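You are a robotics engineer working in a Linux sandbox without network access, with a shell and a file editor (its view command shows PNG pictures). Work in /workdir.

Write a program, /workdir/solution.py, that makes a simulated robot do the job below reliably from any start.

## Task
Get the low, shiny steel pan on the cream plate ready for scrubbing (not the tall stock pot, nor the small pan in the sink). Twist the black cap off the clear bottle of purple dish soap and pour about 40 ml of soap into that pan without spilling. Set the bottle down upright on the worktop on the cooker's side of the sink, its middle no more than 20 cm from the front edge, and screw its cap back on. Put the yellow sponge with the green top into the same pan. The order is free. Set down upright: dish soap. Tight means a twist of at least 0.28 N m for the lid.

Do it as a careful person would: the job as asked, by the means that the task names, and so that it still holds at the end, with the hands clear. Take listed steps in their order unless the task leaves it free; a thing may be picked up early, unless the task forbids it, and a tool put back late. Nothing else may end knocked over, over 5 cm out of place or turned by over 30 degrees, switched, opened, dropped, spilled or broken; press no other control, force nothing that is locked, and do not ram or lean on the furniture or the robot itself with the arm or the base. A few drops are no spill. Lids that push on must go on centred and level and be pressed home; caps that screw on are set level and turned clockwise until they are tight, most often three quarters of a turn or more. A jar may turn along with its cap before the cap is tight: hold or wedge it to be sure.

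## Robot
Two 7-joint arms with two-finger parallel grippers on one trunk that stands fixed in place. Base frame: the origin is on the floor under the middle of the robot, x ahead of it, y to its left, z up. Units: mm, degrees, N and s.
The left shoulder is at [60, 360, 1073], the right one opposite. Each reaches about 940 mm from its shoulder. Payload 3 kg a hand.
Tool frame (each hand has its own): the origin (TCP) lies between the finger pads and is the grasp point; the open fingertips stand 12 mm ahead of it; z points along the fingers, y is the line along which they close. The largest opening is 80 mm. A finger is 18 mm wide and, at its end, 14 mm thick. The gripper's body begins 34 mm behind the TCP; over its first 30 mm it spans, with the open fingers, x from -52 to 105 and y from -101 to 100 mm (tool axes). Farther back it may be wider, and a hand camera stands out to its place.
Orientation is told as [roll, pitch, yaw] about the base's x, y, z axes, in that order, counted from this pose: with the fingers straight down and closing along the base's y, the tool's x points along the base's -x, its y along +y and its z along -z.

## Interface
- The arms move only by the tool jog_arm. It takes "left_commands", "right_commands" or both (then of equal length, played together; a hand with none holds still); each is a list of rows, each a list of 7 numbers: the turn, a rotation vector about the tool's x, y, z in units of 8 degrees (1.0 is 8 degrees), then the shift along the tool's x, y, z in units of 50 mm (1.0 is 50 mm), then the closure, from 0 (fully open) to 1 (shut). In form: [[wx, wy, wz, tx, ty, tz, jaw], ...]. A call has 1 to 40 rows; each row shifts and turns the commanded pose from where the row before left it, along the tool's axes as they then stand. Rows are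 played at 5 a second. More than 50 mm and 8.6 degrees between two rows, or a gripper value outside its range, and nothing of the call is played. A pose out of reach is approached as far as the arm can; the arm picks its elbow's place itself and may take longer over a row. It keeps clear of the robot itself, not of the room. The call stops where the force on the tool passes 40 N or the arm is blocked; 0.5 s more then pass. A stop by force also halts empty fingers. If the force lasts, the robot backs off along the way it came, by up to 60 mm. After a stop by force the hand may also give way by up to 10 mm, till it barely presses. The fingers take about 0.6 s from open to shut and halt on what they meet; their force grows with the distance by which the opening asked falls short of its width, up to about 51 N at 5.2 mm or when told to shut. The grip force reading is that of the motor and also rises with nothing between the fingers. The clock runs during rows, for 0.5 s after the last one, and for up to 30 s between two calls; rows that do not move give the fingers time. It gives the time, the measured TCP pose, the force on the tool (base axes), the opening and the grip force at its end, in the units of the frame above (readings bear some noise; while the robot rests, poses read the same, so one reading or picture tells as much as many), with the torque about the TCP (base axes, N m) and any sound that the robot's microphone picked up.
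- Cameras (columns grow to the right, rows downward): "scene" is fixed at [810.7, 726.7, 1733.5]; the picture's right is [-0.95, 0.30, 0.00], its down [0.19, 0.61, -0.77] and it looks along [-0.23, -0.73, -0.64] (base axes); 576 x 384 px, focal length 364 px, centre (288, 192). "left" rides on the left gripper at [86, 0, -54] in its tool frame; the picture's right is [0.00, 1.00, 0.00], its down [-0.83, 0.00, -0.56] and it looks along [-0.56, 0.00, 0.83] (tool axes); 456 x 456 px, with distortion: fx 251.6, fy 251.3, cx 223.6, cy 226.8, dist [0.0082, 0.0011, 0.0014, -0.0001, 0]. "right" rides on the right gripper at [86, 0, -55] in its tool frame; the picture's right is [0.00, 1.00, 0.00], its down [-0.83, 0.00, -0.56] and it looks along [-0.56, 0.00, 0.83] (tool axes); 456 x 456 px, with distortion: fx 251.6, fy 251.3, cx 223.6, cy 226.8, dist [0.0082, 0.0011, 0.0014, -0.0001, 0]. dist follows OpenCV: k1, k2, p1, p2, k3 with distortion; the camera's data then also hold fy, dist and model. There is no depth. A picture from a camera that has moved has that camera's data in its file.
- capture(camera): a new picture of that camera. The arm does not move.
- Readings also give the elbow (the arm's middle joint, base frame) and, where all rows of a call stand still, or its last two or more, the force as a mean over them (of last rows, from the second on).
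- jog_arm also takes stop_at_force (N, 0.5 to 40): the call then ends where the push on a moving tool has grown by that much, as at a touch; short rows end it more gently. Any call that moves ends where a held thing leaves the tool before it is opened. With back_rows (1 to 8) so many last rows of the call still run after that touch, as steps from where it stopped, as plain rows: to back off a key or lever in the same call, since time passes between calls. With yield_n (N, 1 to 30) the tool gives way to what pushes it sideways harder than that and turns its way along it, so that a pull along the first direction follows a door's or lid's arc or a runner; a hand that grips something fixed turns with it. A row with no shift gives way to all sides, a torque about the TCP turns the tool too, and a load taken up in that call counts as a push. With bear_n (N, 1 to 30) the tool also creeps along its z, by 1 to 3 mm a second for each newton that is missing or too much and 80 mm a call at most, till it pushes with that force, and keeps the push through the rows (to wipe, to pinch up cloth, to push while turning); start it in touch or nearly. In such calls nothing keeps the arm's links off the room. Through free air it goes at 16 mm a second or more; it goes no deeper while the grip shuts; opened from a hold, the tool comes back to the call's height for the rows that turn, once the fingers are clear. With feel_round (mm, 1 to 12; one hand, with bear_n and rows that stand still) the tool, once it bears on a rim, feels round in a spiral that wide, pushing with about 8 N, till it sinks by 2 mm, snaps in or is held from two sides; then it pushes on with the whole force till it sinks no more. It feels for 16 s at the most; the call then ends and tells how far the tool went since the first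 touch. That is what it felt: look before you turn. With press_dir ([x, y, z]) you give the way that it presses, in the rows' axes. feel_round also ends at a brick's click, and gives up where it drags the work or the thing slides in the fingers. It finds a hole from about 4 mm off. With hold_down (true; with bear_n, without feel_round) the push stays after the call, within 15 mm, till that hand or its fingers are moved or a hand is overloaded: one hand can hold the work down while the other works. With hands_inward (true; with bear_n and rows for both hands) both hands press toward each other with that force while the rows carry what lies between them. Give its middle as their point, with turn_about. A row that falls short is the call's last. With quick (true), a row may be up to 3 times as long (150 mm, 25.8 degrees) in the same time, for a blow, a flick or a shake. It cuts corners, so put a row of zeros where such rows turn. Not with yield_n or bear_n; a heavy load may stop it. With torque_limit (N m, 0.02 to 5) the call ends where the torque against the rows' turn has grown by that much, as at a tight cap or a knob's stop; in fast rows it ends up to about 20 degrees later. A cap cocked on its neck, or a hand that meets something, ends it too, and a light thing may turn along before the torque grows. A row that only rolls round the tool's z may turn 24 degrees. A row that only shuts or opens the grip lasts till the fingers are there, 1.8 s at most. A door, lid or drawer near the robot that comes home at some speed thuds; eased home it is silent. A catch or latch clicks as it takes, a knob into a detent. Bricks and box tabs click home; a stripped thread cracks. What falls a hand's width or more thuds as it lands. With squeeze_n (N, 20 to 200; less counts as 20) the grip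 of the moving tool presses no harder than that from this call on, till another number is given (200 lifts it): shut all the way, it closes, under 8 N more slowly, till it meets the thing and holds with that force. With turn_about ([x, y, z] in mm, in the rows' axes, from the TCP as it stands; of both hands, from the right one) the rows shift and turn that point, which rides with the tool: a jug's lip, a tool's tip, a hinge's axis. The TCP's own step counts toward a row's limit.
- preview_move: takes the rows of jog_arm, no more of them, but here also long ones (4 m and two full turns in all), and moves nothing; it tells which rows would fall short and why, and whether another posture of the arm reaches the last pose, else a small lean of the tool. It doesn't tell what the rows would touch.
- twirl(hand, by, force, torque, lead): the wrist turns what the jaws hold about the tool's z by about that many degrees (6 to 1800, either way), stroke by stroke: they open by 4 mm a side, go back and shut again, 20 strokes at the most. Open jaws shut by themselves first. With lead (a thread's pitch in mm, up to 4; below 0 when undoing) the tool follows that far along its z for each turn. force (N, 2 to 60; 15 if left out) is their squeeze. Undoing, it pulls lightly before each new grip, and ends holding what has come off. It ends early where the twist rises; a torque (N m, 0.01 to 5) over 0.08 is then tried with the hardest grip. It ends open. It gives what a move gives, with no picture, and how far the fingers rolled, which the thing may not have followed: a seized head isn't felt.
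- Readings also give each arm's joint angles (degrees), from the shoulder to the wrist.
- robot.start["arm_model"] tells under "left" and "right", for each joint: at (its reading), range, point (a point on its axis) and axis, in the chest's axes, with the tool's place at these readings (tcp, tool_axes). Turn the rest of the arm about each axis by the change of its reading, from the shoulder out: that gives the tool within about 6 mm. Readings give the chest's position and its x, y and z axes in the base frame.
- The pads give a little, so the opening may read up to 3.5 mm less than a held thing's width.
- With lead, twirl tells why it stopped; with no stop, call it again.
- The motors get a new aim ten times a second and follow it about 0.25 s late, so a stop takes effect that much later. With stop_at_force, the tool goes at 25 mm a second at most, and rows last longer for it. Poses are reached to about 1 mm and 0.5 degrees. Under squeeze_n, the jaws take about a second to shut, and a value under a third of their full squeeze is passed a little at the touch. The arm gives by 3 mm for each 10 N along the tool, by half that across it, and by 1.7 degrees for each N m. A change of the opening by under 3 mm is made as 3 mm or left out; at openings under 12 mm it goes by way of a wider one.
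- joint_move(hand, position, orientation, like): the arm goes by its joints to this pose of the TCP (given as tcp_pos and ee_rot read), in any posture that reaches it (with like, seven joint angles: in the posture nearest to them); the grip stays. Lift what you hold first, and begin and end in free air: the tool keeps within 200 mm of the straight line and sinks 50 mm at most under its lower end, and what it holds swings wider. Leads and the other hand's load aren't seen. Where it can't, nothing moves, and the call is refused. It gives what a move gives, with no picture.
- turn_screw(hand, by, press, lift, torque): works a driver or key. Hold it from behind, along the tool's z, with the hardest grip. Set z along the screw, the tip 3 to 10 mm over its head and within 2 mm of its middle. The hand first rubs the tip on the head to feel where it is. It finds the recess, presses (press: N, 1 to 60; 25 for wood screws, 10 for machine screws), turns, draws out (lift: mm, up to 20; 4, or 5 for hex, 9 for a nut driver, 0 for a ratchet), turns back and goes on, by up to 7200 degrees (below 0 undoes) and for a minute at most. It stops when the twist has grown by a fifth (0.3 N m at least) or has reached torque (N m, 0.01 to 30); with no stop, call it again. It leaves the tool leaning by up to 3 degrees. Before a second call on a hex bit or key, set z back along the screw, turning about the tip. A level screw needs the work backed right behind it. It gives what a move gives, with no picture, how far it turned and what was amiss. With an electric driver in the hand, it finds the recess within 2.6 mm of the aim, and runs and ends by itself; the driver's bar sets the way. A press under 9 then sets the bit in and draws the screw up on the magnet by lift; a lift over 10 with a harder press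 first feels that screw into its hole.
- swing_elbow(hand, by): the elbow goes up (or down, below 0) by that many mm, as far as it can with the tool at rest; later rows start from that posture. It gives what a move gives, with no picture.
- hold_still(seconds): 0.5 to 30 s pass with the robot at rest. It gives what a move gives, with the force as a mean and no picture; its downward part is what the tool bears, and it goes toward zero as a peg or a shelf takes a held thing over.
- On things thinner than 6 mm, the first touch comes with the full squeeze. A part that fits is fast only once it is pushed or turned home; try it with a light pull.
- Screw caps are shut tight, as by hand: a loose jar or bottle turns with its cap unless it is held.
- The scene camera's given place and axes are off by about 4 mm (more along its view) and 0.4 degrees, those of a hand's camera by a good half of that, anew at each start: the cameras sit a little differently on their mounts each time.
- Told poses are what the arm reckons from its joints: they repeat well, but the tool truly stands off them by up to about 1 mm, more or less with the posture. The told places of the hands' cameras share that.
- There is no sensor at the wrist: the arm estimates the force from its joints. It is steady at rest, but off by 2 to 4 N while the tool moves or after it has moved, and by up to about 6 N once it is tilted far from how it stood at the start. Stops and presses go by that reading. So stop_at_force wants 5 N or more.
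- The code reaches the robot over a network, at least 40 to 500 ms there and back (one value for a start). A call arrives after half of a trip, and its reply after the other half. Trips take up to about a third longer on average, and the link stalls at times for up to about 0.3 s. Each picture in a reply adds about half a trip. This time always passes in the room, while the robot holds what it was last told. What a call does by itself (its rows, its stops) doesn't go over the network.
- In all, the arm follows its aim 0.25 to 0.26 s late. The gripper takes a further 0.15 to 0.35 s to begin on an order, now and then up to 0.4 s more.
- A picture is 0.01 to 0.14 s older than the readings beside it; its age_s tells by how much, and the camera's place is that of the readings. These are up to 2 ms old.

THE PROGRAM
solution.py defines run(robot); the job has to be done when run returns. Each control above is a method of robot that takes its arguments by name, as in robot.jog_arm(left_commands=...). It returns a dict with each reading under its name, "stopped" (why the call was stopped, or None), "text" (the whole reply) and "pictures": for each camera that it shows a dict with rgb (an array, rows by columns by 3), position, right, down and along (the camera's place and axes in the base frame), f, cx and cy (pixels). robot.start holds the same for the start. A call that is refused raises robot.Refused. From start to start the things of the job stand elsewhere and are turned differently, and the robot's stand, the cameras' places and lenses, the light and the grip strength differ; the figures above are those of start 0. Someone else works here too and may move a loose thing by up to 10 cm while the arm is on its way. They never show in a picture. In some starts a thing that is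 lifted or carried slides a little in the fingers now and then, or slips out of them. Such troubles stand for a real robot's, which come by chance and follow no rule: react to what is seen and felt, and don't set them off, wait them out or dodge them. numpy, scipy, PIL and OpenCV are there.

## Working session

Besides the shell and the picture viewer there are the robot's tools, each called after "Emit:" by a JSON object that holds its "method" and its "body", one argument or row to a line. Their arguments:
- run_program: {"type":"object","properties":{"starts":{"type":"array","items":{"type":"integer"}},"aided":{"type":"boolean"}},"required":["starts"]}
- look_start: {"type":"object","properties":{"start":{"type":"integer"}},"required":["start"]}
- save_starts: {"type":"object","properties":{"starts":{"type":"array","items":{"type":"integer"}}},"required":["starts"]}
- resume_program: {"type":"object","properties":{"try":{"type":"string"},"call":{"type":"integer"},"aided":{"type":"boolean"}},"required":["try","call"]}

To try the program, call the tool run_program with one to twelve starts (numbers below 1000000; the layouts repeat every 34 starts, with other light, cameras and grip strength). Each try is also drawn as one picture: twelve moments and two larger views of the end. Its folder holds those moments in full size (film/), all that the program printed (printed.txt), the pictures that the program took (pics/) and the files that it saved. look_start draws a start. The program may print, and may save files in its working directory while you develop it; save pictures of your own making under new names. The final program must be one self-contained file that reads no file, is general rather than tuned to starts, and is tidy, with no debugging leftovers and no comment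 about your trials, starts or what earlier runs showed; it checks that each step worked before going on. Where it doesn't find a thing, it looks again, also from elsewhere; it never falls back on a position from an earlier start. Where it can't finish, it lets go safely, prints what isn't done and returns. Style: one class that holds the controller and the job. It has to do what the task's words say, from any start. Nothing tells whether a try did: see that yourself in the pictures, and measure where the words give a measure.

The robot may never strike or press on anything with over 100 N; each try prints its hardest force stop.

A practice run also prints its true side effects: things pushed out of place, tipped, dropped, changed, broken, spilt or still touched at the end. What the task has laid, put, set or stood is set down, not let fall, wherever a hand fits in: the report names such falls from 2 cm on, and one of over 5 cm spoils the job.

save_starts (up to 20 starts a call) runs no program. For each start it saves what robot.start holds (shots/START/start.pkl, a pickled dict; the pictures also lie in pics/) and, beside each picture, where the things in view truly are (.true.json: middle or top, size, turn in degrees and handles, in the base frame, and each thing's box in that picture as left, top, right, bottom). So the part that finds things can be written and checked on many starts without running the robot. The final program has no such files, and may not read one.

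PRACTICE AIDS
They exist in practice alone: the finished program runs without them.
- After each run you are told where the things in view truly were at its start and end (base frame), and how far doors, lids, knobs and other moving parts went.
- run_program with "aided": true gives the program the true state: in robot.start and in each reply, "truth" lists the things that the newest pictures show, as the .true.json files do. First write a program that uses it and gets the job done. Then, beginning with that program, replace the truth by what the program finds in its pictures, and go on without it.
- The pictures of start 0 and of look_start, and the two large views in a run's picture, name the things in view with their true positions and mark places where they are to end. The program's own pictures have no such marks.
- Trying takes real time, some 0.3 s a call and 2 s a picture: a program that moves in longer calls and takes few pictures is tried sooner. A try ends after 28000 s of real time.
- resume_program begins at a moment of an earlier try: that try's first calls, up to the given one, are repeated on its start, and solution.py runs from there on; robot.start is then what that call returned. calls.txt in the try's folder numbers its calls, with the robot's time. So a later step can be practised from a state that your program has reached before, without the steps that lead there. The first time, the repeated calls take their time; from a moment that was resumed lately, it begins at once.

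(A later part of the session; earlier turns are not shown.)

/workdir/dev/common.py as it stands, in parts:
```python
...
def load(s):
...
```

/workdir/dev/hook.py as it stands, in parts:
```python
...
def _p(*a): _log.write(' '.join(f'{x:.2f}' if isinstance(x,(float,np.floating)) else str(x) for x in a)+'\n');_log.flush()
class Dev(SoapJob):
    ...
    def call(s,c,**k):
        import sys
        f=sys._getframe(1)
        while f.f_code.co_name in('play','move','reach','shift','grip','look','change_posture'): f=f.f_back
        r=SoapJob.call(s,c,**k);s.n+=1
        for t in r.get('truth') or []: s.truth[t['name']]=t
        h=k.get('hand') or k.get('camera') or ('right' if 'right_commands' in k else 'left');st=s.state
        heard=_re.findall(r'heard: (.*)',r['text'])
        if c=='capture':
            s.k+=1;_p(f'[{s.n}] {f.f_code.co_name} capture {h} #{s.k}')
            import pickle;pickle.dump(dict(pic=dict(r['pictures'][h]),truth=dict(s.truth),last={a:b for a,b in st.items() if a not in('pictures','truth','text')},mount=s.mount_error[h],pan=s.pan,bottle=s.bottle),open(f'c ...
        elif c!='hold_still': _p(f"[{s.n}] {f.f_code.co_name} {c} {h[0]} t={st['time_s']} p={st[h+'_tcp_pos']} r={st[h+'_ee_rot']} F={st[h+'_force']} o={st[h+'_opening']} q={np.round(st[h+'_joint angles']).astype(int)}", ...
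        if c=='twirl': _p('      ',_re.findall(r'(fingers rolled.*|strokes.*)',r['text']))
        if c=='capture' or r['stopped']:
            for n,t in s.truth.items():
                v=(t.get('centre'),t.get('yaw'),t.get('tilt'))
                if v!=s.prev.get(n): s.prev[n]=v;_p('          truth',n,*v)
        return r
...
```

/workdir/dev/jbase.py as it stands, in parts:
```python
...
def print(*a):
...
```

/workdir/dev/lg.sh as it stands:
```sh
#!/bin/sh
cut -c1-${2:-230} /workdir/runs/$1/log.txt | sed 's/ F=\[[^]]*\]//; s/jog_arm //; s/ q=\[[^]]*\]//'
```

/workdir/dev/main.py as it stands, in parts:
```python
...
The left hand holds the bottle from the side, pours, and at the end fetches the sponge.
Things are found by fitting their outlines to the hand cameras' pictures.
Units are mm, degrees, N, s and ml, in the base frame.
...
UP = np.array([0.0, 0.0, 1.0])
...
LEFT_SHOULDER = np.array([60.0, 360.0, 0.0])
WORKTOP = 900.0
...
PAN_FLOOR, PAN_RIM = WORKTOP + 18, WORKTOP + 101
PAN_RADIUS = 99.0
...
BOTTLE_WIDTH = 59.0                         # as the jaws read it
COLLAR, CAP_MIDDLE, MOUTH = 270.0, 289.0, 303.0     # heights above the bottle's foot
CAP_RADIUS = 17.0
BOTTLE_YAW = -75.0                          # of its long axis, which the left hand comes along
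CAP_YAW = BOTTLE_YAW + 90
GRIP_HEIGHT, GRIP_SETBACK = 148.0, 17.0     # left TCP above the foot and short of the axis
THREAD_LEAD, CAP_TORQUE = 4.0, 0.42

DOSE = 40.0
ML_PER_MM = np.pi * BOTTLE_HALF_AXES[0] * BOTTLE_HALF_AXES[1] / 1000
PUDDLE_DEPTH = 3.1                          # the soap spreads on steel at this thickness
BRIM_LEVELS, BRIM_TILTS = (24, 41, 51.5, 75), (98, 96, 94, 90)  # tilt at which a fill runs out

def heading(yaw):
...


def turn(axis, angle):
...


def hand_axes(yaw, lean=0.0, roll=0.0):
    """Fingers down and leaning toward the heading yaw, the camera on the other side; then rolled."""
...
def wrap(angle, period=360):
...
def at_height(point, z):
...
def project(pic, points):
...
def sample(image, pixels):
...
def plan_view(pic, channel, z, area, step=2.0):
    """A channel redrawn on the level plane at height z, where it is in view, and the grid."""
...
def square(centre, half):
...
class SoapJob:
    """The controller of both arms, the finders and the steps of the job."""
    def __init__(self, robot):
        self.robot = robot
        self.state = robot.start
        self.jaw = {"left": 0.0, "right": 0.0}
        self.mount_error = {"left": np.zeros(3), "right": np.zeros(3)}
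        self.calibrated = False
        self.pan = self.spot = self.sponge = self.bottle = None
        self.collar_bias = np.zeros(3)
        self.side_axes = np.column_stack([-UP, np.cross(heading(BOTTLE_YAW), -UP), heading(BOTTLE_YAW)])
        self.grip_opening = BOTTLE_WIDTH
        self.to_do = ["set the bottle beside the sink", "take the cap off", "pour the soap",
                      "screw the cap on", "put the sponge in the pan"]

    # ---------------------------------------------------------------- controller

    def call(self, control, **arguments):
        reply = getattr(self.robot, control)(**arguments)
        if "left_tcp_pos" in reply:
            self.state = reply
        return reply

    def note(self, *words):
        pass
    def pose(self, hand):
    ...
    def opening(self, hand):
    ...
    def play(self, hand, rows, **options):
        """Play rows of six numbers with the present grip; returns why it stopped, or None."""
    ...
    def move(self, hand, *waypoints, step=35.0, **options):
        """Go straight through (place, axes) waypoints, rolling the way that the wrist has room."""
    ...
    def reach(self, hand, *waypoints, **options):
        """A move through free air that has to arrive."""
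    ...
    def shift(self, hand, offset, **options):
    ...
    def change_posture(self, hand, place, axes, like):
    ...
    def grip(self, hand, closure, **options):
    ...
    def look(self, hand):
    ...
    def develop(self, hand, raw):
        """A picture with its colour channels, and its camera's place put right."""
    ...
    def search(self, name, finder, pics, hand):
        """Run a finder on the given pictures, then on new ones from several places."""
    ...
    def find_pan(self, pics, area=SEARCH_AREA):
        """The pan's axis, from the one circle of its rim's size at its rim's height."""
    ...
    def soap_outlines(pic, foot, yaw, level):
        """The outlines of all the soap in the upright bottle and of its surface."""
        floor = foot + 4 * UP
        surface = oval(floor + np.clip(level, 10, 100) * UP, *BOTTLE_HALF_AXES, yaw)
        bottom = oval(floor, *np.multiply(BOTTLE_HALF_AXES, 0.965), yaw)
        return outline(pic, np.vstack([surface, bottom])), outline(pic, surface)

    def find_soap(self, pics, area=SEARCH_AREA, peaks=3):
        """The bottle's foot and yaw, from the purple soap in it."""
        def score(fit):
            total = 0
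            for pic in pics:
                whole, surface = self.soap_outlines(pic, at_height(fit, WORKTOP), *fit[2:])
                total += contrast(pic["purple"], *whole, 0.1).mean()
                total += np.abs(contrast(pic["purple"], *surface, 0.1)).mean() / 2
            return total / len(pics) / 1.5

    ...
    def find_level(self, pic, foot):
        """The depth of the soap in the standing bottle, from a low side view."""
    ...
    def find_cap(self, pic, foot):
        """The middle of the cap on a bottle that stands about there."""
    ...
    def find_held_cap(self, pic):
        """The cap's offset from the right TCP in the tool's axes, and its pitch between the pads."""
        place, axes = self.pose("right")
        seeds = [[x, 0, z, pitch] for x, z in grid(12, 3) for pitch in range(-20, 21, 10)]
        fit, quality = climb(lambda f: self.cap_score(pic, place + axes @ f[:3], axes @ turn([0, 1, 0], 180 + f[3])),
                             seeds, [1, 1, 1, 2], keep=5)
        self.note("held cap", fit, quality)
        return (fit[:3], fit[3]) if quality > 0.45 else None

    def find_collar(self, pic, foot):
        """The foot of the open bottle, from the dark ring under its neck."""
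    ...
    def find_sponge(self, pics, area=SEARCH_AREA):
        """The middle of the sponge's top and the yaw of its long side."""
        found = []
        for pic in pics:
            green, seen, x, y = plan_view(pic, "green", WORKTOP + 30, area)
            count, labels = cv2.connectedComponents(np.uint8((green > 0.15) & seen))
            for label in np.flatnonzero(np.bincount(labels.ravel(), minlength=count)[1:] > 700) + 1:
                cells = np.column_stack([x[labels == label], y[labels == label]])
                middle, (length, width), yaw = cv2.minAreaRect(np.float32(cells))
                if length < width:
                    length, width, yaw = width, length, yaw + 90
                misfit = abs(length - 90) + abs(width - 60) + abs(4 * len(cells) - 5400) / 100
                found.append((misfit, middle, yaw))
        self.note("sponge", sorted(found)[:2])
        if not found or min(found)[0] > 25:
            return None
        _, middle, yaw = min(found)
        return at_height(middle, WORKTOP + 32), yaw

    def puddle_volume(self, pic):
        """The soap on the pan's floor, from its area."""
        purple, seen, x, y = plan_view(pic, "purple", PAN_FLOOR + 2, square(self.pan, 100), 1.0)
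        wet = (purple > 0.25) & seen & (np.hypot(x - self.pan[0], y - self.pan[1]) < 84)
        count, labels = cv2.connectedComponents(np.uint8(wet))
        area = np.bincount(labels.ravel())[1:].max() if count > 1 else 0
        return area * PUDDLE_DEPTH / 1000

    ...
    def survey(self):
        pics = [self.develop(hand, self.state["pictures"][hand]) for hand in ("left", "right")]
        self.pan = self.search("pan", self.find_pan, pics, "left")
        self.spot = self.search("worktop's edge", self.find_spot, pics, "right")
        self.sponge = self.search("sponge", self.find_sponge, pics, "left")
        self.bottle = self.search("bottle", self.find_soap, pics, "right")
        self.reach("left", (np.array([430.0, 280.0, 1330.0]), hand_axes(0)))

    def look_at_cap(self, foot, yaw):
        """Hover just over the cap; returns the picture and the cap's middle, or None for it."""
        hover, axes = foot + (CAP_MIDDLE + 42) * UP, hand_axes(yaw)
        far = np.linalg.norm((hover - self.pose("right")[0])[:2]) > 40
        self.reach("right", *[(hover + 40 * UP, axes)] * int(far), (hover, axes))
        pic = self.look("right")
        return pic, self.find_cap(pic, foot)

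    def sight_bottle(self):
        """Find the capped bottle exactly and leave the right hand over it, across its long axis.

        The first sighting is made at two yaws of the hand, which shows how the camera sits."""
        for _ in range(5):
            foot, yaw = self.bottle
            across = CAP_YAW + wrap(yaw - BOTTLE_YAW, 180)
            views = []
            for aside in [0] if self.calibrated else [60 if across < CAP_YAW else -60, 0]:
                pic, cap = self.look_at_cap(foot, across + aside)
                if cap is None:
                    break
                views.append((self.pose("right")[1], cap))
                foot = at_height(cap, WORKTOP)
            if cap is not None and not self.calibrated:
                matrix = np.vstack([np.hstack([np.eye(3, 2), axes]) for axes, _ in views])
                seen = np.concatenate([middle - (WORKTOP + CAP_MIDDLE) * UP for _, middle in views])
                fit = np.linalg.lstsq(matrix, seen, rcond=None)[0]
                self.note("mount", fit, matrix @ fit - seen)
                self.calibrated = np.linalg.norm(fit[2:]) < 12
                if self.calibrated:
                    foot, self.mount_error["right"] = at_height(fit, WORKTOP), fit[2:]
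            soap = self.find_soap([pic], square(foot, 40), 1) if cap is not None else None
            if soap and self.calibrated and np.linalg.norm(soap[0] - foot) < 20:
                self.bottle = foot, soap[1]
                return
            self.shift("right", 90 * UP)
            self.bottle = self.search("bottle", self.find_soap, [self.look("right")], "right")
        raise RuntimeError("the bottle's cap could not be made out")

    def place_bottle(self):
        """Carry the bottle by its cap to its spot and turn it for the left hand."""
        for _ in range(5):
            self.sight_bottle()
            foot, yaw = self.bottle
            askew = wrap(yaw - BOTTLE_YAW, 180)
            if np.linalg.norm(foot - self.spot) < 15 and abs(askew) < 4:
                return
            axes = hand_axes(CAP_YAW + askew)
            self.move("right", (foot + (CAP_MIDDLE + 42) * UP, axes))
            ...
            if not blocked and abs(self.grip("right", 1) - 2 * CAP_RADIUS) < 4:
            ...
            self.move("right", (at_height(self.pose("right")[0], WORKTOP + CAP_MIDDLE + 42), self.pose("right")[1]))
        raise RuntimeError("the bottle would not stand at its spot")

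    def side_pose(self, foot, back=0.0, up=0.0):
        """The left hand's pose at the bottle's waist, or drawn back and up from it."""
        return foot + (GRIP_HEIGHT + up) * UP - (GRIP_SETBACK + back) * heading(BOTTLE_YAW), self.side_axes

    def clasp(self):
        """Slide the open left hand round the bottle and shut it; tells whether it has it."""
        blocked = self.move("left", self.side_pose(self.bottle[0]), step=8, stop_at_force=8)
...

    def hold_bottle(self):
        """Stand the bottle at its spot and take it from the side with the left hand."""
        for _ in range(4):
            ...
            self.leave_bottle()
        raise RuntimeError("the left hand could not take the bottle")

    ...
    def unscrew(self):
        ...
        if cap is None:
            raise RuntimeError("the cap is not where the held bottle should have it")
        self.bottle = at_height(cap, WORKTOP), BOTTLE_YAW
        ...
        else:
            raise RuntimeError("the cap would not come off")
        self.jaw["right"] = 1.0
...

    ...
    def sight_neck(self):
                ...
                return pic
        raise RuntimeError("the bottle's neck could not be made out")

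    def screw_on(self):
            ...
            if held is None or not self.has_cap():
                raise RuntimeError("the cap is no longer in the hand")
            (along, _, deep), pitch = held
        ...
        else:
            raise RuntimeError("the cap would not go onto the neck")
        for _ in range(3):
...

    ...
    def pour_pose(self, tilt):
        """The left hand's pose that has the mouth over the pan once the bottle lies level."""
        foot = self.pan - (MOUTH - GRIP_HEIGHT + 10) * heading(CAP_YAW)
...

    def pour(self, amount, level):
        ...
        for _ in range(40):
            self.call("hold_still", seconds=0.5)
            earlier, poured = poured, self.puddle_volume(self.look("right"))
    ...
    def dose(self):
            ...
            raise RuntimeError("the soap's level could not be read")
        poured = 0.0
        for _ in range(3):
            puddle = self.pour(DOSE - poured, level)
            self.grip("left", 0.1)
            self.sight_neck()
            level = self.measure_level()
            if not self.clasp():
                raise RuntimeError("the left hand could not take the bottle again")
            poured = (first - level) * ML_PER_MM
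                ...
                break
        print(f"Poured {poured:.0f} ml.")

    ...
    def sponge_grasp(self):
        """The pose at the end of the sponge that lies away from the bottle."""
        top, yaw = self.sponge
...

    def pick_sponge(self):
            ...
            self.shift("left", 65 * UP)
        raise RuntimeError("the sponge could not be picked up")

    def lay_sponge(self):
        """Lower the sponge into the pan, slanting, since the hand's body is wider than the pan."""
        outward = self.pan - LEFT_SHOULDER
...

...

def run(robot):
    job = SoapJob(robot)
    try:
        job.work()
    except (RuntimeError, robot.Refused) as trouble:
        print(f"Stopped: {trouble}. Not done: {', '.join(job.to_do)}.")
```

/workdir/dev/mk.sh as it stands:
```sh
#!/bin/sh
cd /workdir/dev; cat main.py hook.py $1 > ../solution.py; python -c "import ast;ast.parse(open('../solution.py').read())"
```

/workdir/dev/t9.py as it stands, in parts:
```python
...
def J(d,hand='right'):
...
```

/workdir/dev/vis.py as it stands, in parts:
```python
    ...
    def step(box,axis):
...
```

View /workdir/dev/m1.png

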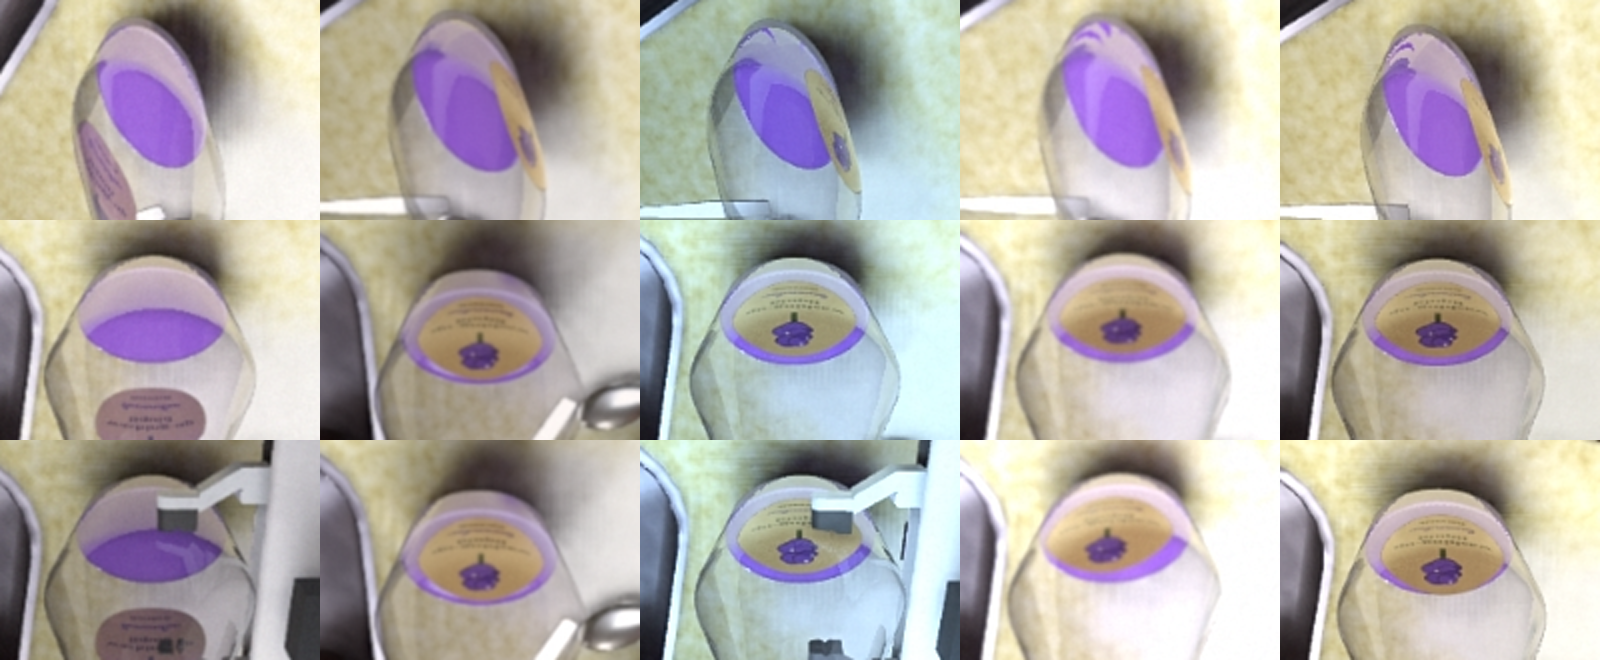

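```bash
cd /workdir/dev; ./lg.sh 013_start6 150 | grep -v "truth [sdma][tipug][ennogga]" | grep -v "^\[.*capture" | sed -n '19,48p'; ./lg.sh 013_start6 150 | grep -v "truth [sdma][tipug][ennogga]" | grep -B8 -A3 "\[64\]"; for r in 34 9; do ./lg.sh 013_start$r | grep -E "POURED|collar|held cap|proud|twirl|level \["; done
```

```text
[11] place_bottle r t=19.4 p=[589.1, -182.9, 1189.9] r=[-0.3, -0.1, 15.0] o=80.1  
[12] place_bottle r t=20.4 p=[589.0, -183.2, 1230.9] r=[-0.2, -0.1, 15.0] o=80.1  
[13] look_at_cap r t=21.2 p=[589.6, -182.9, 1230.8] r=[0.5, 0.0, 15.0] o=80.1  
          truth dish soap bottle [590.0, -183.0, 1051.0] -74.00 0
          truth lid [590.0, -183.0, 1189.0] -74.00 0
       cap [ 590.56 -182.66 1189.33] 0.65
       soap [ 585.41 -183.8   105.61   49.94] 0.63
[15] hold_bottle joint_move l t=26.7 p=[559.2, -64.8, 1127.7] r=[39.3, -90.0, -114.4] o=80.1 
[16] hold_bottle l t=28.1 p=[566.5, -93.6, 1059.2] r=[109.6, -90.0, 175.3] o=80.1  
       cap [ 590.57 -182.57 1189.59] 0.63
[18] hold_bottle l t=30.3 p=[580.6, -142.6, 1047.1] r=[96.6, -90.0, -171.3] o=80.1  
[19] clasp l t=31.8 p=[585.6, -166.6, 1048.3] r=[-20.4, -90.0, -54.8] o=80.1  
[20] clasp l t=33.5 p=[585.5, -166.3, 1048.3] r=[92.2, -90.0, -167.5] o=58.8  
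[21] look_at_cap r t=34.3 p=[590.8, -182.4, 1230.9] r=[-0.3, 0.0, 14.9] o=80.1  
          truth dish soap bottle [590.0, -183.0, 1052.0] -74.00 0
          truth lid [590.0, -183.0, 1190.0] -74.00 0
          truth brown jar [835.0, -360.0, 815.0] -90.00 0
       cap [ 590.47 -182.01 1189.86] 0.62
[23] unscrew r t=36.1 p=[590.8, -182.4, 1231.0] r=[-0.2, 0.0, 15.0] o=55.9  
[24] unscrew r t=38.3 p=[590.4, -182.1, 1190.7] r=[-0.3, 0.0, 14.9] o=55.9  
[25] unscrew twirl r t=70.0 p=[589.9, -182.4, 1200.1] r=[0.0, 0.0, -154.5] o=33.0 !! it has
       ['fingers rolled: -371.0', 'strokes: 4']
          truth lid [590.0, -182.0, 1198.0] -62.00 0
[26] unscrew r t=71.6 p=[589.8, -182.6, 1236.8] r=[0.0, 0.0, -154.5] o=33.0  
[27] over_neck r t=77.4 p=[589.7, -182.5, 1236.0] r=[0.0, -0.2, 15.4] o=33.0  
          truth lid [589.0, -182.0, 1234.0] 108.00 0
       collar [ 587.08 -183.18] 0.64
[29] measure_level r t=81.9 p=[563.8, -332.0, 1018.2] r=[0.0, -44.7, 74.4] o=33.0 
          truth lid [564.0, -330.0, 1017.0] 166.00 44
          truth glass [547.0, -726.0, 944.0] -90.00 0
[57] pour capture right #15
          truth dish soap bottle [680.0, -8.0, 1095.0] -74.00 0
[58] pour r t=123.1 p=[609.0, -342.6, 1240.1] r=[-0.1, 0.1, 29.8] o=33.0  
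[59] pour l t=125.7 p=[586.2, -165.0, 1092.3] r=[-174.4, -89.9, 99.6] o=58.7  
[60] pour l t=126.9 p=[586.0, -166.5, 1057.6] r=[-68.9, -89.7, -6.5] o=58.7  
[61] pour l t=128.3 p=[586.7, -164.6, 1048.4] r=[124.7, -89.8, 160.4] o=58.7  
[62] dose l t=129.5 p=[586.5, -164.8, 1047.9] r=[121.8, -89.8, 163.4] o=71.7  
[63] sight_neck r t=131.1 p=[589.2, -181.7, 1236.0] r=[-0.1, -0.2, 15.6] o=33.0  
[64] sight_neck capture right #16
          truth dish soap bottle [591.0, -182.0, 1051.0] -74.00 0
          truth lid [589.0, -181.0, 1234.0] 109.00 0
       collar [ 588.02 -181.96] 0.53
[37] unscrew twirl r t=79.3 p=[536.0, -178.9, 1201.0] r=[0.4, 0.1, -153.7] o=33.0 !! it has come off its thread and is still held 
       collar [ 533.27 -179.62] 0.61
       level [ 0.13 -3.61 57.24] 0.53
       collar [ 534.14 -179.29] 0.50
       level [-0.61 -3.83 48.55] 0.53
       POURED 39.36 36.58
       collar [ 534.62 -179.63] 0.58
       held cap [1.99 0.39 3.55 2.11] 0.70
       proud 6.65
[101] screw_on twirl r t=205.3 p=[538.9, -179.3, 1195.8] r=[-0.2, -0.2, 66.4] o=51.0 !! the twist at the wrist rose to the torque asked for 
[42] unscrew twirl r t=94.5 p=[633.7, -139.0, 1200.4] r=[0.3, 0.0, -145.2] o=32.9 !! it has come off its thread and is still held 
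       collar [ 630.9  -142.07] 0.69
       level [-2.75 -1.42 42.35] 0.58
       collar [ 632.5 -143. ] 0.62
       level [-2.33 -1.46 30.96] 0.58
       POURED 51.60 46.66
       collar [ 633.98 -142.45] 0.67
       held cap [0.9  0.06 1.45 1.73] 0.77
       proud 4.85
[102] screw_on twirl r t=216.8 p=[638.3, -140.1, 1192.6] r=[-0.5, -0.1, -23.0] o=50.6 !! the twist at the wrist rose to the torque asked for 
```

```bash
cd /workdir/dev; python - <<'E'
s=open('main_v1.py').read()
def rep(a,b,new):
    global s
    i=s.index(a);j=s.index(b,i) if b else len(s)
    s=s[:i]+new+s[j:]
def sub(a,b):
    global s
    assert s.count(a)==1,a
    s=s.replace(a,b)
sub('''        self.collar_bias = np.zeros(3)
''','''        self.collar_bias = self.held_cap_bias = self.shut_cap_height = 0.0
''')
rep('        self.to_do = ["set the','\n    # ------','')
sub('min(found)[0] > 25','min(found)[0] > 40')
sub('''        return (fit[:3], fit[3]) if quality > 0.45 else None''','''        return fit - self.held_cap_bias if quality > 0.45 else None''')
sub('''"""The cap's offset from the right TCP in the tool's axes, and its pitch between the pads."""''','''"""How the cap has shifted in the right hand, along the tool's axes, and its pitch between the pads."""''')
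sub('CAP_RADIUS = 17.0\n','CAP_RADIUS = 17.0\nCAP_GRIP = CAP_MIDDLE + 2                   # right TCP above the foot, holding the shut cap\n')
sub('BRIM_LEVELS, BRIM_TILTS = ','DIP_REST = 5.5                              # between dips the bottle rests so far short of running out\nBRIM_LEVELS, BRIM_TILTS = ')
sub('\nDOSE = 40.0','SPONGE_PINCH = 42.0                         # the jaws\' opening on the 60 mm wide foam\n\nDOSE = 40.0')
rep('    def puddle_volume',None,'')
open('main.py','w').write(s)
E
cat >> main.py <<'E'
    def sponge_in_pan(self, pic):
        green, seen, x, y = plan_view(pic, "green", PAN_FLOOR + 30, square(self.pan, 100), 1.0)
        yellow = plan_view(pic, "yellow", PAN_FLOOR + 30, square(self.pan, 100), 1.0)[0]
        inside = seen & (np.hypot(x - self.pan[0], y - self.pan[1]) < PAN_RADIUS - 8)
        self.note("in pan", (inside & (green > 0.15)).sum(), (inside & (yellow > 0.5)).sum())
        return (inside & ((green > 0.15) | (yellow > 0.5))).sum() > 2000

    def puddle_volume(self, pic):
        """The soap on the pan's floor, from its area."""
        purple, seen, x, y = plan_view(pic, "purple", PAN_FLOOR + 2, square(self.pan, 100), 1.0)
        radius = np.hypot(x - self.pan[0], y - self.pan[1])
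        dry, core = np.percentile(purple[radius < 84], 10), np.percentile(purple[radius < 65], 95)
        wet = (purple > dry + max(0.18, 0.58 * (core - dry))) & seen & (radius < 86)
        count, labels = cv2.connectedComponents(np.uint8(wet))
        area = np.bincount(labels.ravel())[1:].max() if count > 1 else 0
        return area * PUDDLE_DEPTH / 1000

    # ---------------------------------------------------------------- the bottle and its cap

    def survey(self):
        pics = [self.develop(hand, self.state["pictures"][hand]) for hand in ("left", "right")]
        self.pan = self.search("pan", self.find_pan, pics, "left")
        self.spot = self.search("worktop's edge", self.find_spot, pics, "right")
        self.sponge = self.search("sponge", self.find_sponge, pics, "left")
        self.bottle = self.search("bottle", self.find_soap, pics, "right")
        self.reach("left", (np.array([430.0, 280.0, 1330.0]), hand_axes(0)))

    def look_at_cap(self, foot, yaw):
        """Hover just over the cap; returns the picture and the cap's middle, or None for it."""
        hover, axes = foot + (CAP_MIDDLE + 42) * UP, hand_axes(yaw)
        far = np.linalg.norm((hover - self.pose("right")[0])[:2]) > 40
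        self.reach("right", *[(hover + 40 * UP, axes)] * int(far), (hover, axes))
        pic = self.look("right")
        return pic, self.find_cap(pic, foot)

    def sight_bottle(self):
        """Find the capped bottle exactly and leave the right hand over it, across its long axis.

        A first look from aside sees the soap past the label, and so the bottle's yaw.
        The second look, at another yaw of the hand, also shows how the camera sits."""
        for _ in range(5):
            foot, yaw = self.bottle
            across = CAP_YAW + wrap(yaw - BOTTLE_YAW, 180)
            pic, first = self.look_at_cap(foot, across + (60 if across < CAP_YAW + 10 else -60))
            soap = first is not None and self.find_soap([pic], square(first, 40), 1)
            if soap and np.linalg.norm((soap[0] - first)[:2]) < 20:
                first_axes = self.pose("right")[1]
                second = self.look_at_cap(at_height(first, WORKTOP), CAP_YAW + wrap(soap[1] - BOTTLE_YAW, 180))[1]
                if second is not None and self.calibrate((first_axes, first), (self.pose("right")[1], second), soap[1]):
                    return
            self.shift("right", 90 * UP)
            self.bottle = self.search("bottle", self.find_soap, [self.look("right")], "right")
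        raise RuntimeError("the bottle's cap could not be made out")

    def calibrate(self, first, second, yaw):
        """From two views of the cap, fit the bottle's foot and, once, the camera's offset on the hand."""
        if self.calibrated:
            self.bottle = at_height(second[1], WORKTOP), yaw
            return np.linalg.norm(first[1] - second[1]) < 6
        matrix = np.vstack([np.hstack([np.eye(3, 2), axes]) for axes, _ in (first, second)])
        seen = np.concatenate([cap - (WORKTOP + CAP_MIDDLE) * UP for _, cap in (first, second)])
        fit = np.linalg.lstsq(matrix, seen, rcond=None)[0]
        self.note("mount", fit, matrix @ fit - seen)
        self.calibrated = np.linalg.norm(fit[2:]) < 10
        if self.calibrated:
            self.bottle, self.mount_error["right"] = (at_height(fit, WORKTOP), yaw), fit[2:]
        return self.calibrated

    def place_bottle(self):
        """Carry the bottle by its cap to its spot and turn it for the left hand."""
        for _ in range(5):
            self.sight_bottle()
            foot, yaw = self.bottle
            askew = wrap(yaw - BOTTLE_YAW, 180)
            if np.linalg.norm(foot - self.spot) < 15 and abs(askew) < 5:
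                return
            axes = hand_axes(CAP_YAW + askew)
            self.move("right", (foot + (CAP_MIDDLE + 42) * UP, axes))
            blocked = self.move("right", (foot + CAP_MIDDLE * UP, axes), step=10, stop_at_force=8)
            if not blocked and abs(self.grip("right", 1) - 2 * CAP_RADIUS) < 4:
                carried = (CAP_MIDDLE + 15) * UP
                if not self.move("right", (foot + carried, axes), (self.spot + carried, hand_axes(CAP_YAW)), step=15):
                    self.move("right", (self.spot + CAP_MIDDLE * UP, hand_axes(CAP_YAW)), step=4, stop_at_force=6)
                place, axes = self.pose("right")
                self.bottle = at_height(place, WORKTOP), np.degrees(np.arctan2(axes[1, 1], axes[0, 1]))
            self.grip("right", 0)
            self.move("right", (at_height(self.pose("right")[0], WORKTOP + CAP_MIDDLE + 42), self.pose("right")[1]))
        raise RuntimeError("the bottle would not stand at its spot")

    def side_pose(self, foot, back=0.0, up=0.0):
        """The left hand's pose at the bottle's waist, or drawn back and up from it."""
        return foot + (GRIP_HEIGHT + up) * UP - (GRIP_SETBACK + back) * heading(BOTTLE_YAW), self.side_axes

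    def clasp(self):
        """Slide the open left hand round the bottle and shut it; tells whether it has it."""
        blocked = self.move("left", self.side_pose(self.bottle[0]), step=8, stop_at_force=8)
        self.grip_opening = self.opening("left") if blocked else self.grip("left", 1)
        return abs(self.grip_opening - BOTTLE_WIDTH) < 2.5

    def hold_bottle(self):
        """Stand the bottle at its spot and take it from the side with the left hand."""
        for _ in range(4):
            self.place_bottle()
            foot = self.bottle[0]
            self.change_posture("left", *self.side_pose(foot, 105, 80), like=[22, 15, 12, 125, 128, 55, -150])
            self.reach("left", self.side_pose(foot, 75, 10), step=25)
            cap = self.find_cap(self.look("right"), foot)
            if cap is not None and np.linalg.norm((cap - foot)[:2]) < 4:
                self.move("left", self.side_pose(foot, 25), step=20)
                if self.clasp():
                    return
            self.leave_bottle()
        raise RuntimeError("the left hand could not take the bottle")

    def leave_bottle(self):
        self.grip("left", 0)
        place, axes = self.pose("left")
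        back = place - 90 * heading(BOTTLE_YAW) + 10 * UP
        self.reach("left", (back, axes), (back - 30 * heading(BOTTLE_YAW) + 110 * UP, axes), step=25)

    def twirl(self, sense, ending, **options):
        """Turn the cap, clockwise for sense 1, until the reply tells of that ending."""
        for _ in range(3):
            reply = self.call("twirl", hand="right", by=720 * sense, lead=THREAD_LEAD * sense, **options)
            if ending in (reply["stopped"] or ""):
                return True
        return False

    def unscrew(self):
        """Twist the cap off, and learn how the neck and the cap look when both are where they belong."""
        _, cap = self.look_at_cap(self.bottle[0], CAP_YAW)
        if cap is None:
            raise RuntimeError("the cap is not where the held bottle should have it")
        self.shut_cap_height = self.shut_cap_height or cap[2]
        self.grip("right", 0.3)
        self.move("right", (at_height(cap, WORKTOP + CAP_GRIP), hand_axes(CAP_YAW)), step=10, stop_at_force=8)
        if not self.twirl(-1, "come off", force=45):
            raise RuntimeError("the cap would not come off")
        self.jaw["right"] = 1.0
        foot = at_height((cap + self.pose("right")[0]) / 2, WORKTOP)
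        self.bottle, self.collar_bias, self.held_cap_bias = (foot, BOTTLE_YAW), 0.0, 0.0
        self.shift("right", 36 * UP, step=8)
        held = self.find_held_cap(self.sight_neck())
        if held is None or not self.has_cap():
            raise RuntimeError("the cap is not in the hand")
        self.collar_bias, self.held_cap_bias = self.bottle[0] - foot, held
        self.bottle = foot, BOTTLE_YAW

    def has_cap(self):
        return self.jaw["right"] == 1 and abs(self.opening("right") - 2 * CAP_RADIUS) < 5

    def sight_neck(self):
        """Look where the open bottle stands; returns the picture."""
        for aside in (0, 15, -15):
            foot = self.bottle[0] + aside * heading(CAP_YAW)
            self.reach("right", (foot + (CAP_GRIP + 45) * UP, hand_axes(CAP_YAW)))
            pic = self.look("right")
            collar = self.find_collar(pic, self.bottle[0])
            if collar is not None:
                self.bottle = collar, BOTTLE_YAW
                return pic
        raise RuntimeError("the bottle's neck could not be made out")

    def seat_cap(self):
        """Lower the cap over the neck until it rests on the thread; from the rim it feels its way in."""
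        for _ in range(4):
            held = self.find_held_cap(self.sight_neck())
            if held is None or not self.has_cap():
                raise RuntimeError("the cap is no longer in the hand")
            along, _, deep, pitch = held
            axes = hand_axes(CAP_YAW) @ turn([0, 1, 0], -pitch * (abs(pitch) > 3))
            shut = self.bottle[0] + CAP_GRIP * UP - axes @ [along, 0, deep]
            self.move("right", (shut + 38 * UP, axes))
            self.move("right", (shut - 3 * UP, axes), step=3, stop_at_force=6)
            if self.pose("right")[0][2] > shut[2] + 13:
                self.play("right", [[0] * 6] * 2, bear_n=8, feel_round=5)
                self.move("right", (at_height(self.pose("right")[0], shut[2] - 3), axes), step=3, stop_at_force=6)
            self.note("proud", self.pose("right")[0] - shut)
            if self.pose("right")[0][2] < shut[2] + 13:
                return
            self.move("right", (shut + 45 * UP, axes), step=10)
        raise RuntimeError("the cap would not go onto the neck")

    def screw_on(self):
        """Turn the cap tight and see that it is as far down as it was; if not, begin anew."""
        for retry in range(3):
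            if retry:
                self.unscrew()
            self.seat_cap()
            tight = self.twirl(1, "twist", force=30, torque=CAP_TORQUE)
            self.grip("right", 0)
            self.shift("right", 42 * UP, step=15)
            _, cap = self.look_at_cap(self.bottle[0], CAP_YAW)
            self.note("shut", self.shut_cap_height)
            if tight and cap is not None and cap[2] < self.shut_cap_height + 1.8:
                return
        raise RuntimeError("the cap would not go tight")

    def let_go(self):
        """Draw both hands away from the bottle; a cap still in the hand is laid on the worktop."""
        foot = self.bottle[0]
        if np.linalg.norm(self.pose("left")[0] - self.side_pose(foot)[0]) < 100:
            self.leave_bottle()
        place, axes = self.pose("right")
        if self.has_cap() and place[2] > WORKTOP + CAP_GRIP + 25:
            beside = self.spot + [-60, -20, 0]
            self.reach("right", (at_height(place, WORKTOP + 390), axes), (beside + 390 * UP, hand_axes(90)))
        self.grip("right", 0)
        place, axes = self.pose("right")
        self.reach("right", (at_height(place, WORKTOP + 390), axes), (foot + [-100, -170, 430], hand_axes(CAP_YAW)))

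    # ---------------------------------------------------------------- pouring

    def right_aside(self):
        return self.spot + [20, -160, CAP_MIDDLE + 50], hand_axes(CAP_YAW + 15)

    def measure_level(self):
        """Bring the right camera down beside the standing bottle and read the soap's depth, if it can."""
        foot = self.bottle[0]
        view, axes = foot + [-25, -150, 118], hand_axes(75, 45)
        self.reach("right", self.right_aside(), (view + [0, -15, 110], axes), (view, axes))
        level = self.find_level(self.look("right"), foot)
        if level is None:
            self.reach("right", (view + [-25, 0, 10], axes))
            level = self.find_level(self.look("right"), foot)
        self.reach("right", (view + [0, -15, 110], axes), self.right_aside())
        return level

    def pour_pose(self, tilt):
        """The left hand's pose that has the mouth over the pan once the bottle lies level."""
        foot = self.pan - (MOUTH - GRIP_HEIGHT - 3) * heading(CAP_YAW) - 12 * heading(BOTTLE_YAW)
        place, axes = self.side_pose(at_height(foot, WORKTOP), up=np.interp(tilt, [45, 85], [50, 27]))
        return place, turn(heading(BOTTLE_YAW), -tilt) @ axes

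    def watch_poses(self):
        """The right hand's way in to where its camera looks down into the pan."""
        watch, axes = self.pan + [-32, -170, 202], hand_axes(65, 55, 150)
        return (watch + [-70, -60, 90], axes), (watch, axes)

    def bottle_slid(self):
        """The oval bottle is narrower wherever else the jaws get to on it."""
        return abs(self.opening("left") - self.grip_opening) > 1.0

    def watch_pan(self):
        """Bring the lifted bottle and the right camera to the pan, as it stands now; returns the picture."""
        for _ in range(3):
            self.reach("left", self.pour_pose(0), step=20)
            self.reach("right", *self.watch_poses())
            pic = self.look("right")
            pan = self.find_pan([pic], square(self.pan, 240))
            if pan is None or np.linalg.norm(pan - self.pan) < 16:
                break
            self.pan = pan
        return pic

    def dip(self, amount, brim, before):
        """Dip the level bottle briefly, deeper each time, until the puddle has grown by that amount."""
        poured, depth = 0.0, DIP_REST + 0.8
        self.reach("left", *[self.pour_pose(tilt) for tilt in (45, 85, brim - DIP_REST)])
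        while poured < amount - 2 and depth < DIP_REST + 3.2 + amount / 15 and not self.bottle_slid():
            roll = np.array([0, 0, depth / 8, 0, 0, 0])
            self.play("left", [-roll] + [0 * roll] * 3 + [roll])
            self.call("hold_still", seconds=1.5)
            poured = self.puddle_volume(self.look("right")) - before
            self.note("dip", depth - DIP_REST, poured)
            depth += np.clip((amount - poured) / 40, 0.2, 0.7)
        return poured

    def pour(self, amount, level):
        """Lift the bottle, pour and stand it at its spot again; returns what the puddle tells."""
        foot = self.bottle[0]
        try:
            self.move("left", self.side_pose(foot, up=44), step=12)
            if self.bottle_slid():
                return 0.0
            before = self.puddle_volume(self.watch_pan())
            if self.bottle_slid():
                return 0.0
            return self.dip(amount, np.interp(level, BRIM_LEVELS, BRIM_TILTS), before)
        finally:
            if self.pose("left")[1][2, 0] > -0.95:
                self.move("left", self.pour_pose(80))
                self.call("hold_still", seconds=2)
                self.move("left", self.pour_pose(45), self.pour_pose(0))
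            if np.linalg.norm(self.pose("right")[0] - self.right_aside()[0]) > 20:
                self.move("right", self.watch_poses()[0], self.right_aside())
            self.move("left", self.side_pose(foot, up=44), step=20)
            self.move("left", self.side_pose(foot, up=-6), step=3, stop_at_force=10)

    def dose(self):
        """Pour by the puddle, check by the level left in the bottle, and make up what is short."""
        first, poured = self.measure_level(), 0.0
        for _ in range(5):
            poured += self.pour(DOSE - poured, (first or BRIM_LEVELS[-1]) - poured / ML_PER_MM)
            self.grip("left", 0.1)
            self.sight_neck()
            level = self.measure_level()
            if not self.clasp():
                raise RuntimeError("the left hand could not take the bottle again")
            self.note("PUDDLE", poured)
            if first and level:
                poured = (first - level) * ML_PER_MM
            self.note("POURED", poured)
            if poured > DOSE - 6:
                print(f"Poured {poured:.0f} ml.")
                return
        raise RuntimeError(f"only {poured:.0f} ml came out")

    # ---------------------------------------------------------------- the sponge

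    def sponge_grasp(self):
        """The pose at the end of the sponge that lies away from the bottle."""
        top, yaw = self.sponge
        if heading(yaw) @ (top - self.spot) > 0:
            yaw += 180
        return top - 30 * heading(yaw) - 9 * UP, hand_axes(yaw)

    def pick_sponge(self):
        """Look at the sponge from close by, pinch it lightly and lift it."""
        for _ in range(6):
            place, axes = self.sponge_grasp()
            self.reach("left", (at_height(place, WORKTOP + 170), axes), (place + 69 * UP, axes))
            expected, self.sponge = self.sponge, self.find_sponge([self.look("left")])
            if self.sponge is None:
                self.shift("left", 170 * UP)
                self.sponge = self.search("sponge", self.find_sponge, [self.look("left")], "left")
            elif np.linalg.norm(self.sponge[0] - expected[0]) < 15:
                place, axes = self.sponge_grasp()
                self.move("left", (place + 40 * UP, axes))
                if not self.move("left", (place, axes), step=10, stop_at_force=8):
                    self.grip("left", 1 - SPONGE_PINCH / 80)
                    if not self.shift("left", 70 * UP, step=15) and self.holds_sponge():
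                        return
                self.grip("left", 0)
                self.move("left", (place + 69 * UP, axes))
        raise RuntimeError("the sponge could not be picked up")

    def holds_sponge(self):
        """Whether the green top shows between and beyond the pads."""
        pic, (place, axes) = self.look("left"), self.pose("left")
        spots = [place + axes @ [x, y, -9] for x in (-30, -15, 0, 10) for y in (-12, 0, 12)]
        self.note("holds", sample(pic["green"], project(pic, spots)))
        return np.mean(sample(pic["green"], project(pic, spots)) > 0.1) > 0.6

    def lower_sponge(self):
        """Lower the sponge into the pan, slanting, since the hand's body is wider than the pan."""
        outward = self.pan - LEFT_SHOULDER
        yaw = np.degrees(np.arctan2(outward[1], outward[0]))
        lean = np.interp(np.linalg.norm(outward[:2]), [870, 915], [27, 35])
        axes, clear = hand_axes(yaw, lean, 180), PAN_RIM + 90
        before, inside = at_height(self.pan - 250 * heading(yaw), clear), self.pan - 8 * heading(yaw)
        place, held_axes = self.pose("left")
        stopped = self.move("left", (at_height(place, clear), held_axes), (before, hand_axes(yaw, 0, 180)),
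                            (at_height(inside, clear), axes))
        if not stopped:
            self.move("left", (at_height(inside, PAN_RIM + 25), axes), step=15)
            self.move("left", (at_height(inside, PAN_RIM - 20), axes), step=3, stop_at_force=6)
            self.look("left")
        self.grip("left", 0.12)
        self.reach("left", (at_height(self.pose("left")[0], clear), axes), (at_height(inside, clear), axes), step=20)
        pic = self.look("left")
        self.reach("left", (before + 120 * UP, axes))
        self.grip("left", 0)
        return self.sponge_in_pan(pic)

    def lay_sponge(self):
        lookout = at_height(self.sponge[0] + [0, 60, 0], WORKTOP + 230)
        self.change_posture("left", lookout, hand_axes(-30), like=[15, 0, 10, 120, 0, 60, 0])
        for _ in range(3):
            self.pick_sponge()
            if self.lower_sponge():
                return
            self.sponge = self.search("sponge", self.find_sponge, [self.look("left")], "left")
        raise RuntimeError("the sponge did not get into the pan")

    # ---------------------------------------------------------------- the job

    def attempt(self, step, task):
        try:
            step()
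        except (RuntimeError, self.robot.Refused) as trouble:
            print(f"Not done: {task} ({trouble}).")
            return False
        return True

    def work(self):
        if not self.attempt(self.survey, "the whole job"):
            return
        if (self.attempt(self.hold_bottle, "placing the bottle and pouring")
                and self.attempt(self.unscrew, "opening the bottle and pouring")):
            self.attempt(self.dose, "pouring the soap")
            self.attempt(self.screw_on, "screwing the cap on")
        if self.attempt(self.let_go, "clearing the hands, and the sponge"):
            self.attempt(self.lay_sponge, "putting the sponge in the pan")


def run(robot):
    SoapJob(robot).work()
E
python - <<'E'
h=open('hook.py').read()
h=h[:h.index('_Job=')]+'''def run(robot):
    job=Dev(robot)
    try: job.work()
    except Exception as e:
        _p(_tb.format_exc());print('FAILED',repr(e)[:300])
    print('t',job.state['time_s'],'calls',job.n,'pics',job.k)
'''
h=h.replace("str(r['stopped'])[:80]","str(r['stopped'])[:200]").replace("'change_posture')","'change_posture','twirl')")
h=h.replace("for n,t in s.truth.items():\n","for n,t in s.truth.items():\n                if n not in('dish soap bottle','lid','sponge','steel pan'): continue\n")
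open('hook.py','w').write(h)
E
sh mk.sh; cat > t10.py <<'E'
from t9 import *
M.SoapJob.note=lambda s,*a: print('   ',*[np.round(x,2) if not isinstance(x,(str,list)) else x for x in a],end=' ')
for r in ['010_start1','013_start34','013_start6','013_start7','013_start9']:
    f=sorted(glob.glob(f'../runs/{r}/c*look_at_cap.pkl'))[0]
    d=pickle.load(open(f,'rb'));j,p=J(d);t=d['truth']['dish soap bottle']
    j.find_soap([p],M.square(t['centre'],40),1);print(t['centre'],t['yaw'])
    fs=sorted(glob.glob(f'../runs/{r}/c*pour.pkl'))
    if fs:
        d=pickle.load(open(fs[-1],'rb'));j,p=J(d);print(r,j.puddle_volume(p))
E
python t10.py
```

```text
    soap [ 620.9  -131.07   69.62   46.91] 0.69 [622.0, -126.0, 1051.0] 69.0
010_start1 43.2636
    soap [ 593.04 -166.71   94.98   -3.04] 0.68 [580.0, -180.0, 1051.0] -90.0
013_start34 36.2235
    soap [ 628.42 -181.9    89.96   46.8 ] 0.62 [630.0, -180.0, 1051.0] -90.0
013_start6 41.608200000000004
    soap [ 688.01 -119.18   96.01    8.18] 0.67 [680.0, -130.0, 1051.0] -90.0
    soap [ 692.34 -116.21   95.74    5.48] 0.66 [680.0, -130.0, 1051.0] -90.0
013_start9 46.6984
```

```bash
cd /workdir/dev; python - <<'E'
from t9 import *
rows=[]
for r in ['010_start1','013_start34','013_start6','013_start9']:
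    f=sorted(glob.glob(f'../runs/{r}/c*pour.pkl'))[-1]
    d=pickle.load(open(f,'rb'));j,p=J(d)
    for k in range(3): p[k]=np.float32(p['rgb'][...,k])
    A=M.square(j.pan,100)
    rgb=np.dstack([M.plan_view(p,k,M.PAN_FLOOR+2,A,.625)[0] for k in (2,1,0)])
    col=[rgb]
    for f in sorted(glob.glob(f'../runs/{r}/c*measure_level.pkl'))[:2]:
        d=pickle.load(open(f,'rb'));j,p=J(d)
        c=M.project(p,[np.array(d['bottle'][0])+[0,0,30]])[0].astype(int)
        col.append(cv2.resize(p['rgb'][c[1]-40:c[1]+50,c[0]-53:c[0]+53,::-1],(320,272),interpolation=cv2.INTER_CUBIC))
    rows.append(np.vstack(col))
cv2.imwrite('m1.png',np.uint8(np.hstack(rows)))
E
for r in 010_start1 013_start6; do ./lg.sh $r | grep -E "level \["; done
```

```text
       level [-1.04 -1.76 43.48] 0.54
       level [-0.89 -2.02 33.46] 0.54
       level [ 0.37 -2.93 43.91] 0.59
       level [-0.43 -3.11 35.5 ] 0.60
```

View /workdir/dev/m1.png

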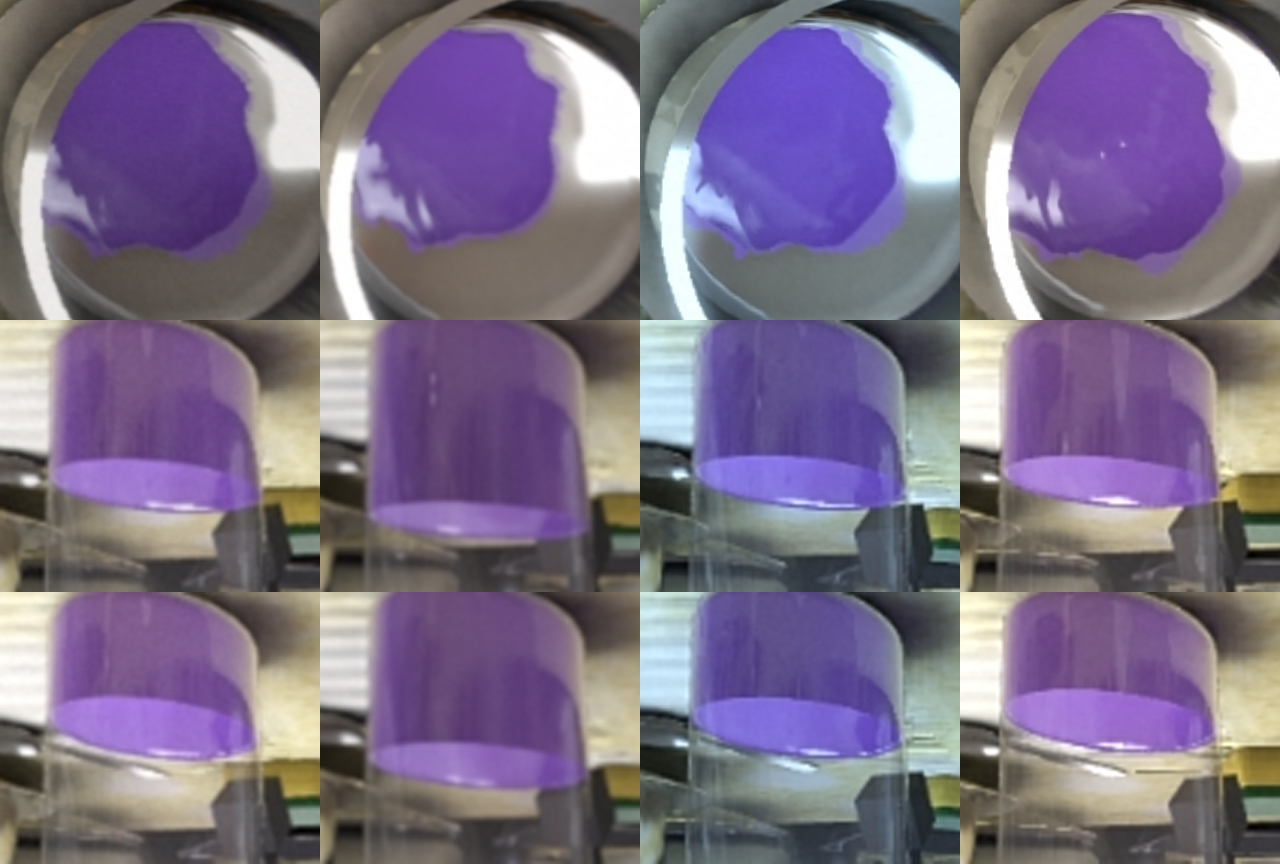

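```bash
cd /workdir/dev; cat > ed.py <<'E'
class Ed:
    def __init__(s,f='/workdir/dev/main.py'): s.f=f;s.s=open(f).read()
    def rep(s,a,b,new):
        if s.s.count(a)!=1: print('!!! REP',s.s.count(a),a);return
        i=s.s.index(a);j=s.s.index(b,i) if b else len(s.s);s.s=s.s[:i]+new+s.s[j:];s.w()
    def sub(s,a,b):
        if s.s.count(a)!=1: print('!!! SUB',s.s.count(a),a);return
        s.s=s.s.replace(a,b);s.w()
    def w(s): open(s.f,'w').write(s.s)
e=Ed();rep=e.rep;sub=e.sub
E
python - <<'E'
from ed import *
sub("at_height(fit, WORKTOP), *fit[2:])","at_height(fit, WORKTOP), fit[2], np.clip(fit[3], 35, 75))")
sub("floor + np.clip(level, 10, 100) * UP","floor + level * UP")
sub("self.pan = self.spot = self.sponge = self.bottle = None","self.pan = self.spot = self.sponge = self.bottle = self.full_level = None")
sub('''            foot = self.bottle[0]
            self.change_posture("left", *self.side_pose(foot, 105''','''            foot = self.bottle[0]
            self.full_level = self.full_level or self.measure_level()
            self.change_posture("left", *self.side_pose(foot, 105''')
sub('''            cap = self.find_cap(self.look("right"), foot)
''','''            _, cap = self.look_at_cap(foot, CAP_YAW)
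''')
sub('''        first, poured = self.measure_level(), 0.0
        for _ in range(5):
            poured += self.pour(DOSE - poured, (first or BRIM_LEVELS[-1]) - poured / ML_PER_MM)
''','''        poured = 0.0
        for _ in range(5):
            self.reach("right", self.right_aside())
            poured += self.pour(DOSE - poured, (self.full_level or BRIM_LEVELS[-1]) - poured / ML_PER_MM)
''')
sub('''            if first and level:
                poured = (first - level) * ML_PER_MM
''','''            if self.full_level and level:
                gone = (self.full_level - level) * ML_PER_MM
                self.note("GONE", gone)
                poured = np.clip(poured, gone - 3, gone + 3)
''')
E
python t10.py; sh mk.sh
```

```text
    soap [ 620.9  -131.07   69.62   46.91] 0.69 [622.0, -126.0, 1051.0] 69.0
010_start1 43.2636
    soap [ 576.85 -183.5    89.34   65.55] 0.58 [580.0, -180.0, 1051.0] -90.0
013_start34 36.2235
    soap [ 628.42 -181.9    89.96   46.8 ] 0.62 [630.0, -180.0, 1051.0] -90.0
013_start6 41.608200000000004
    soap [ 678.28 -132.79   84.68   42.6 ] 0.66 [680.0, -130.0, 1051.0] -90.0
    soap [ 682.82 -131.16   85.17   42.88] 0.65 [680.0, -130.0, 1051.0] -90.0
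013_start9 46.6984
```

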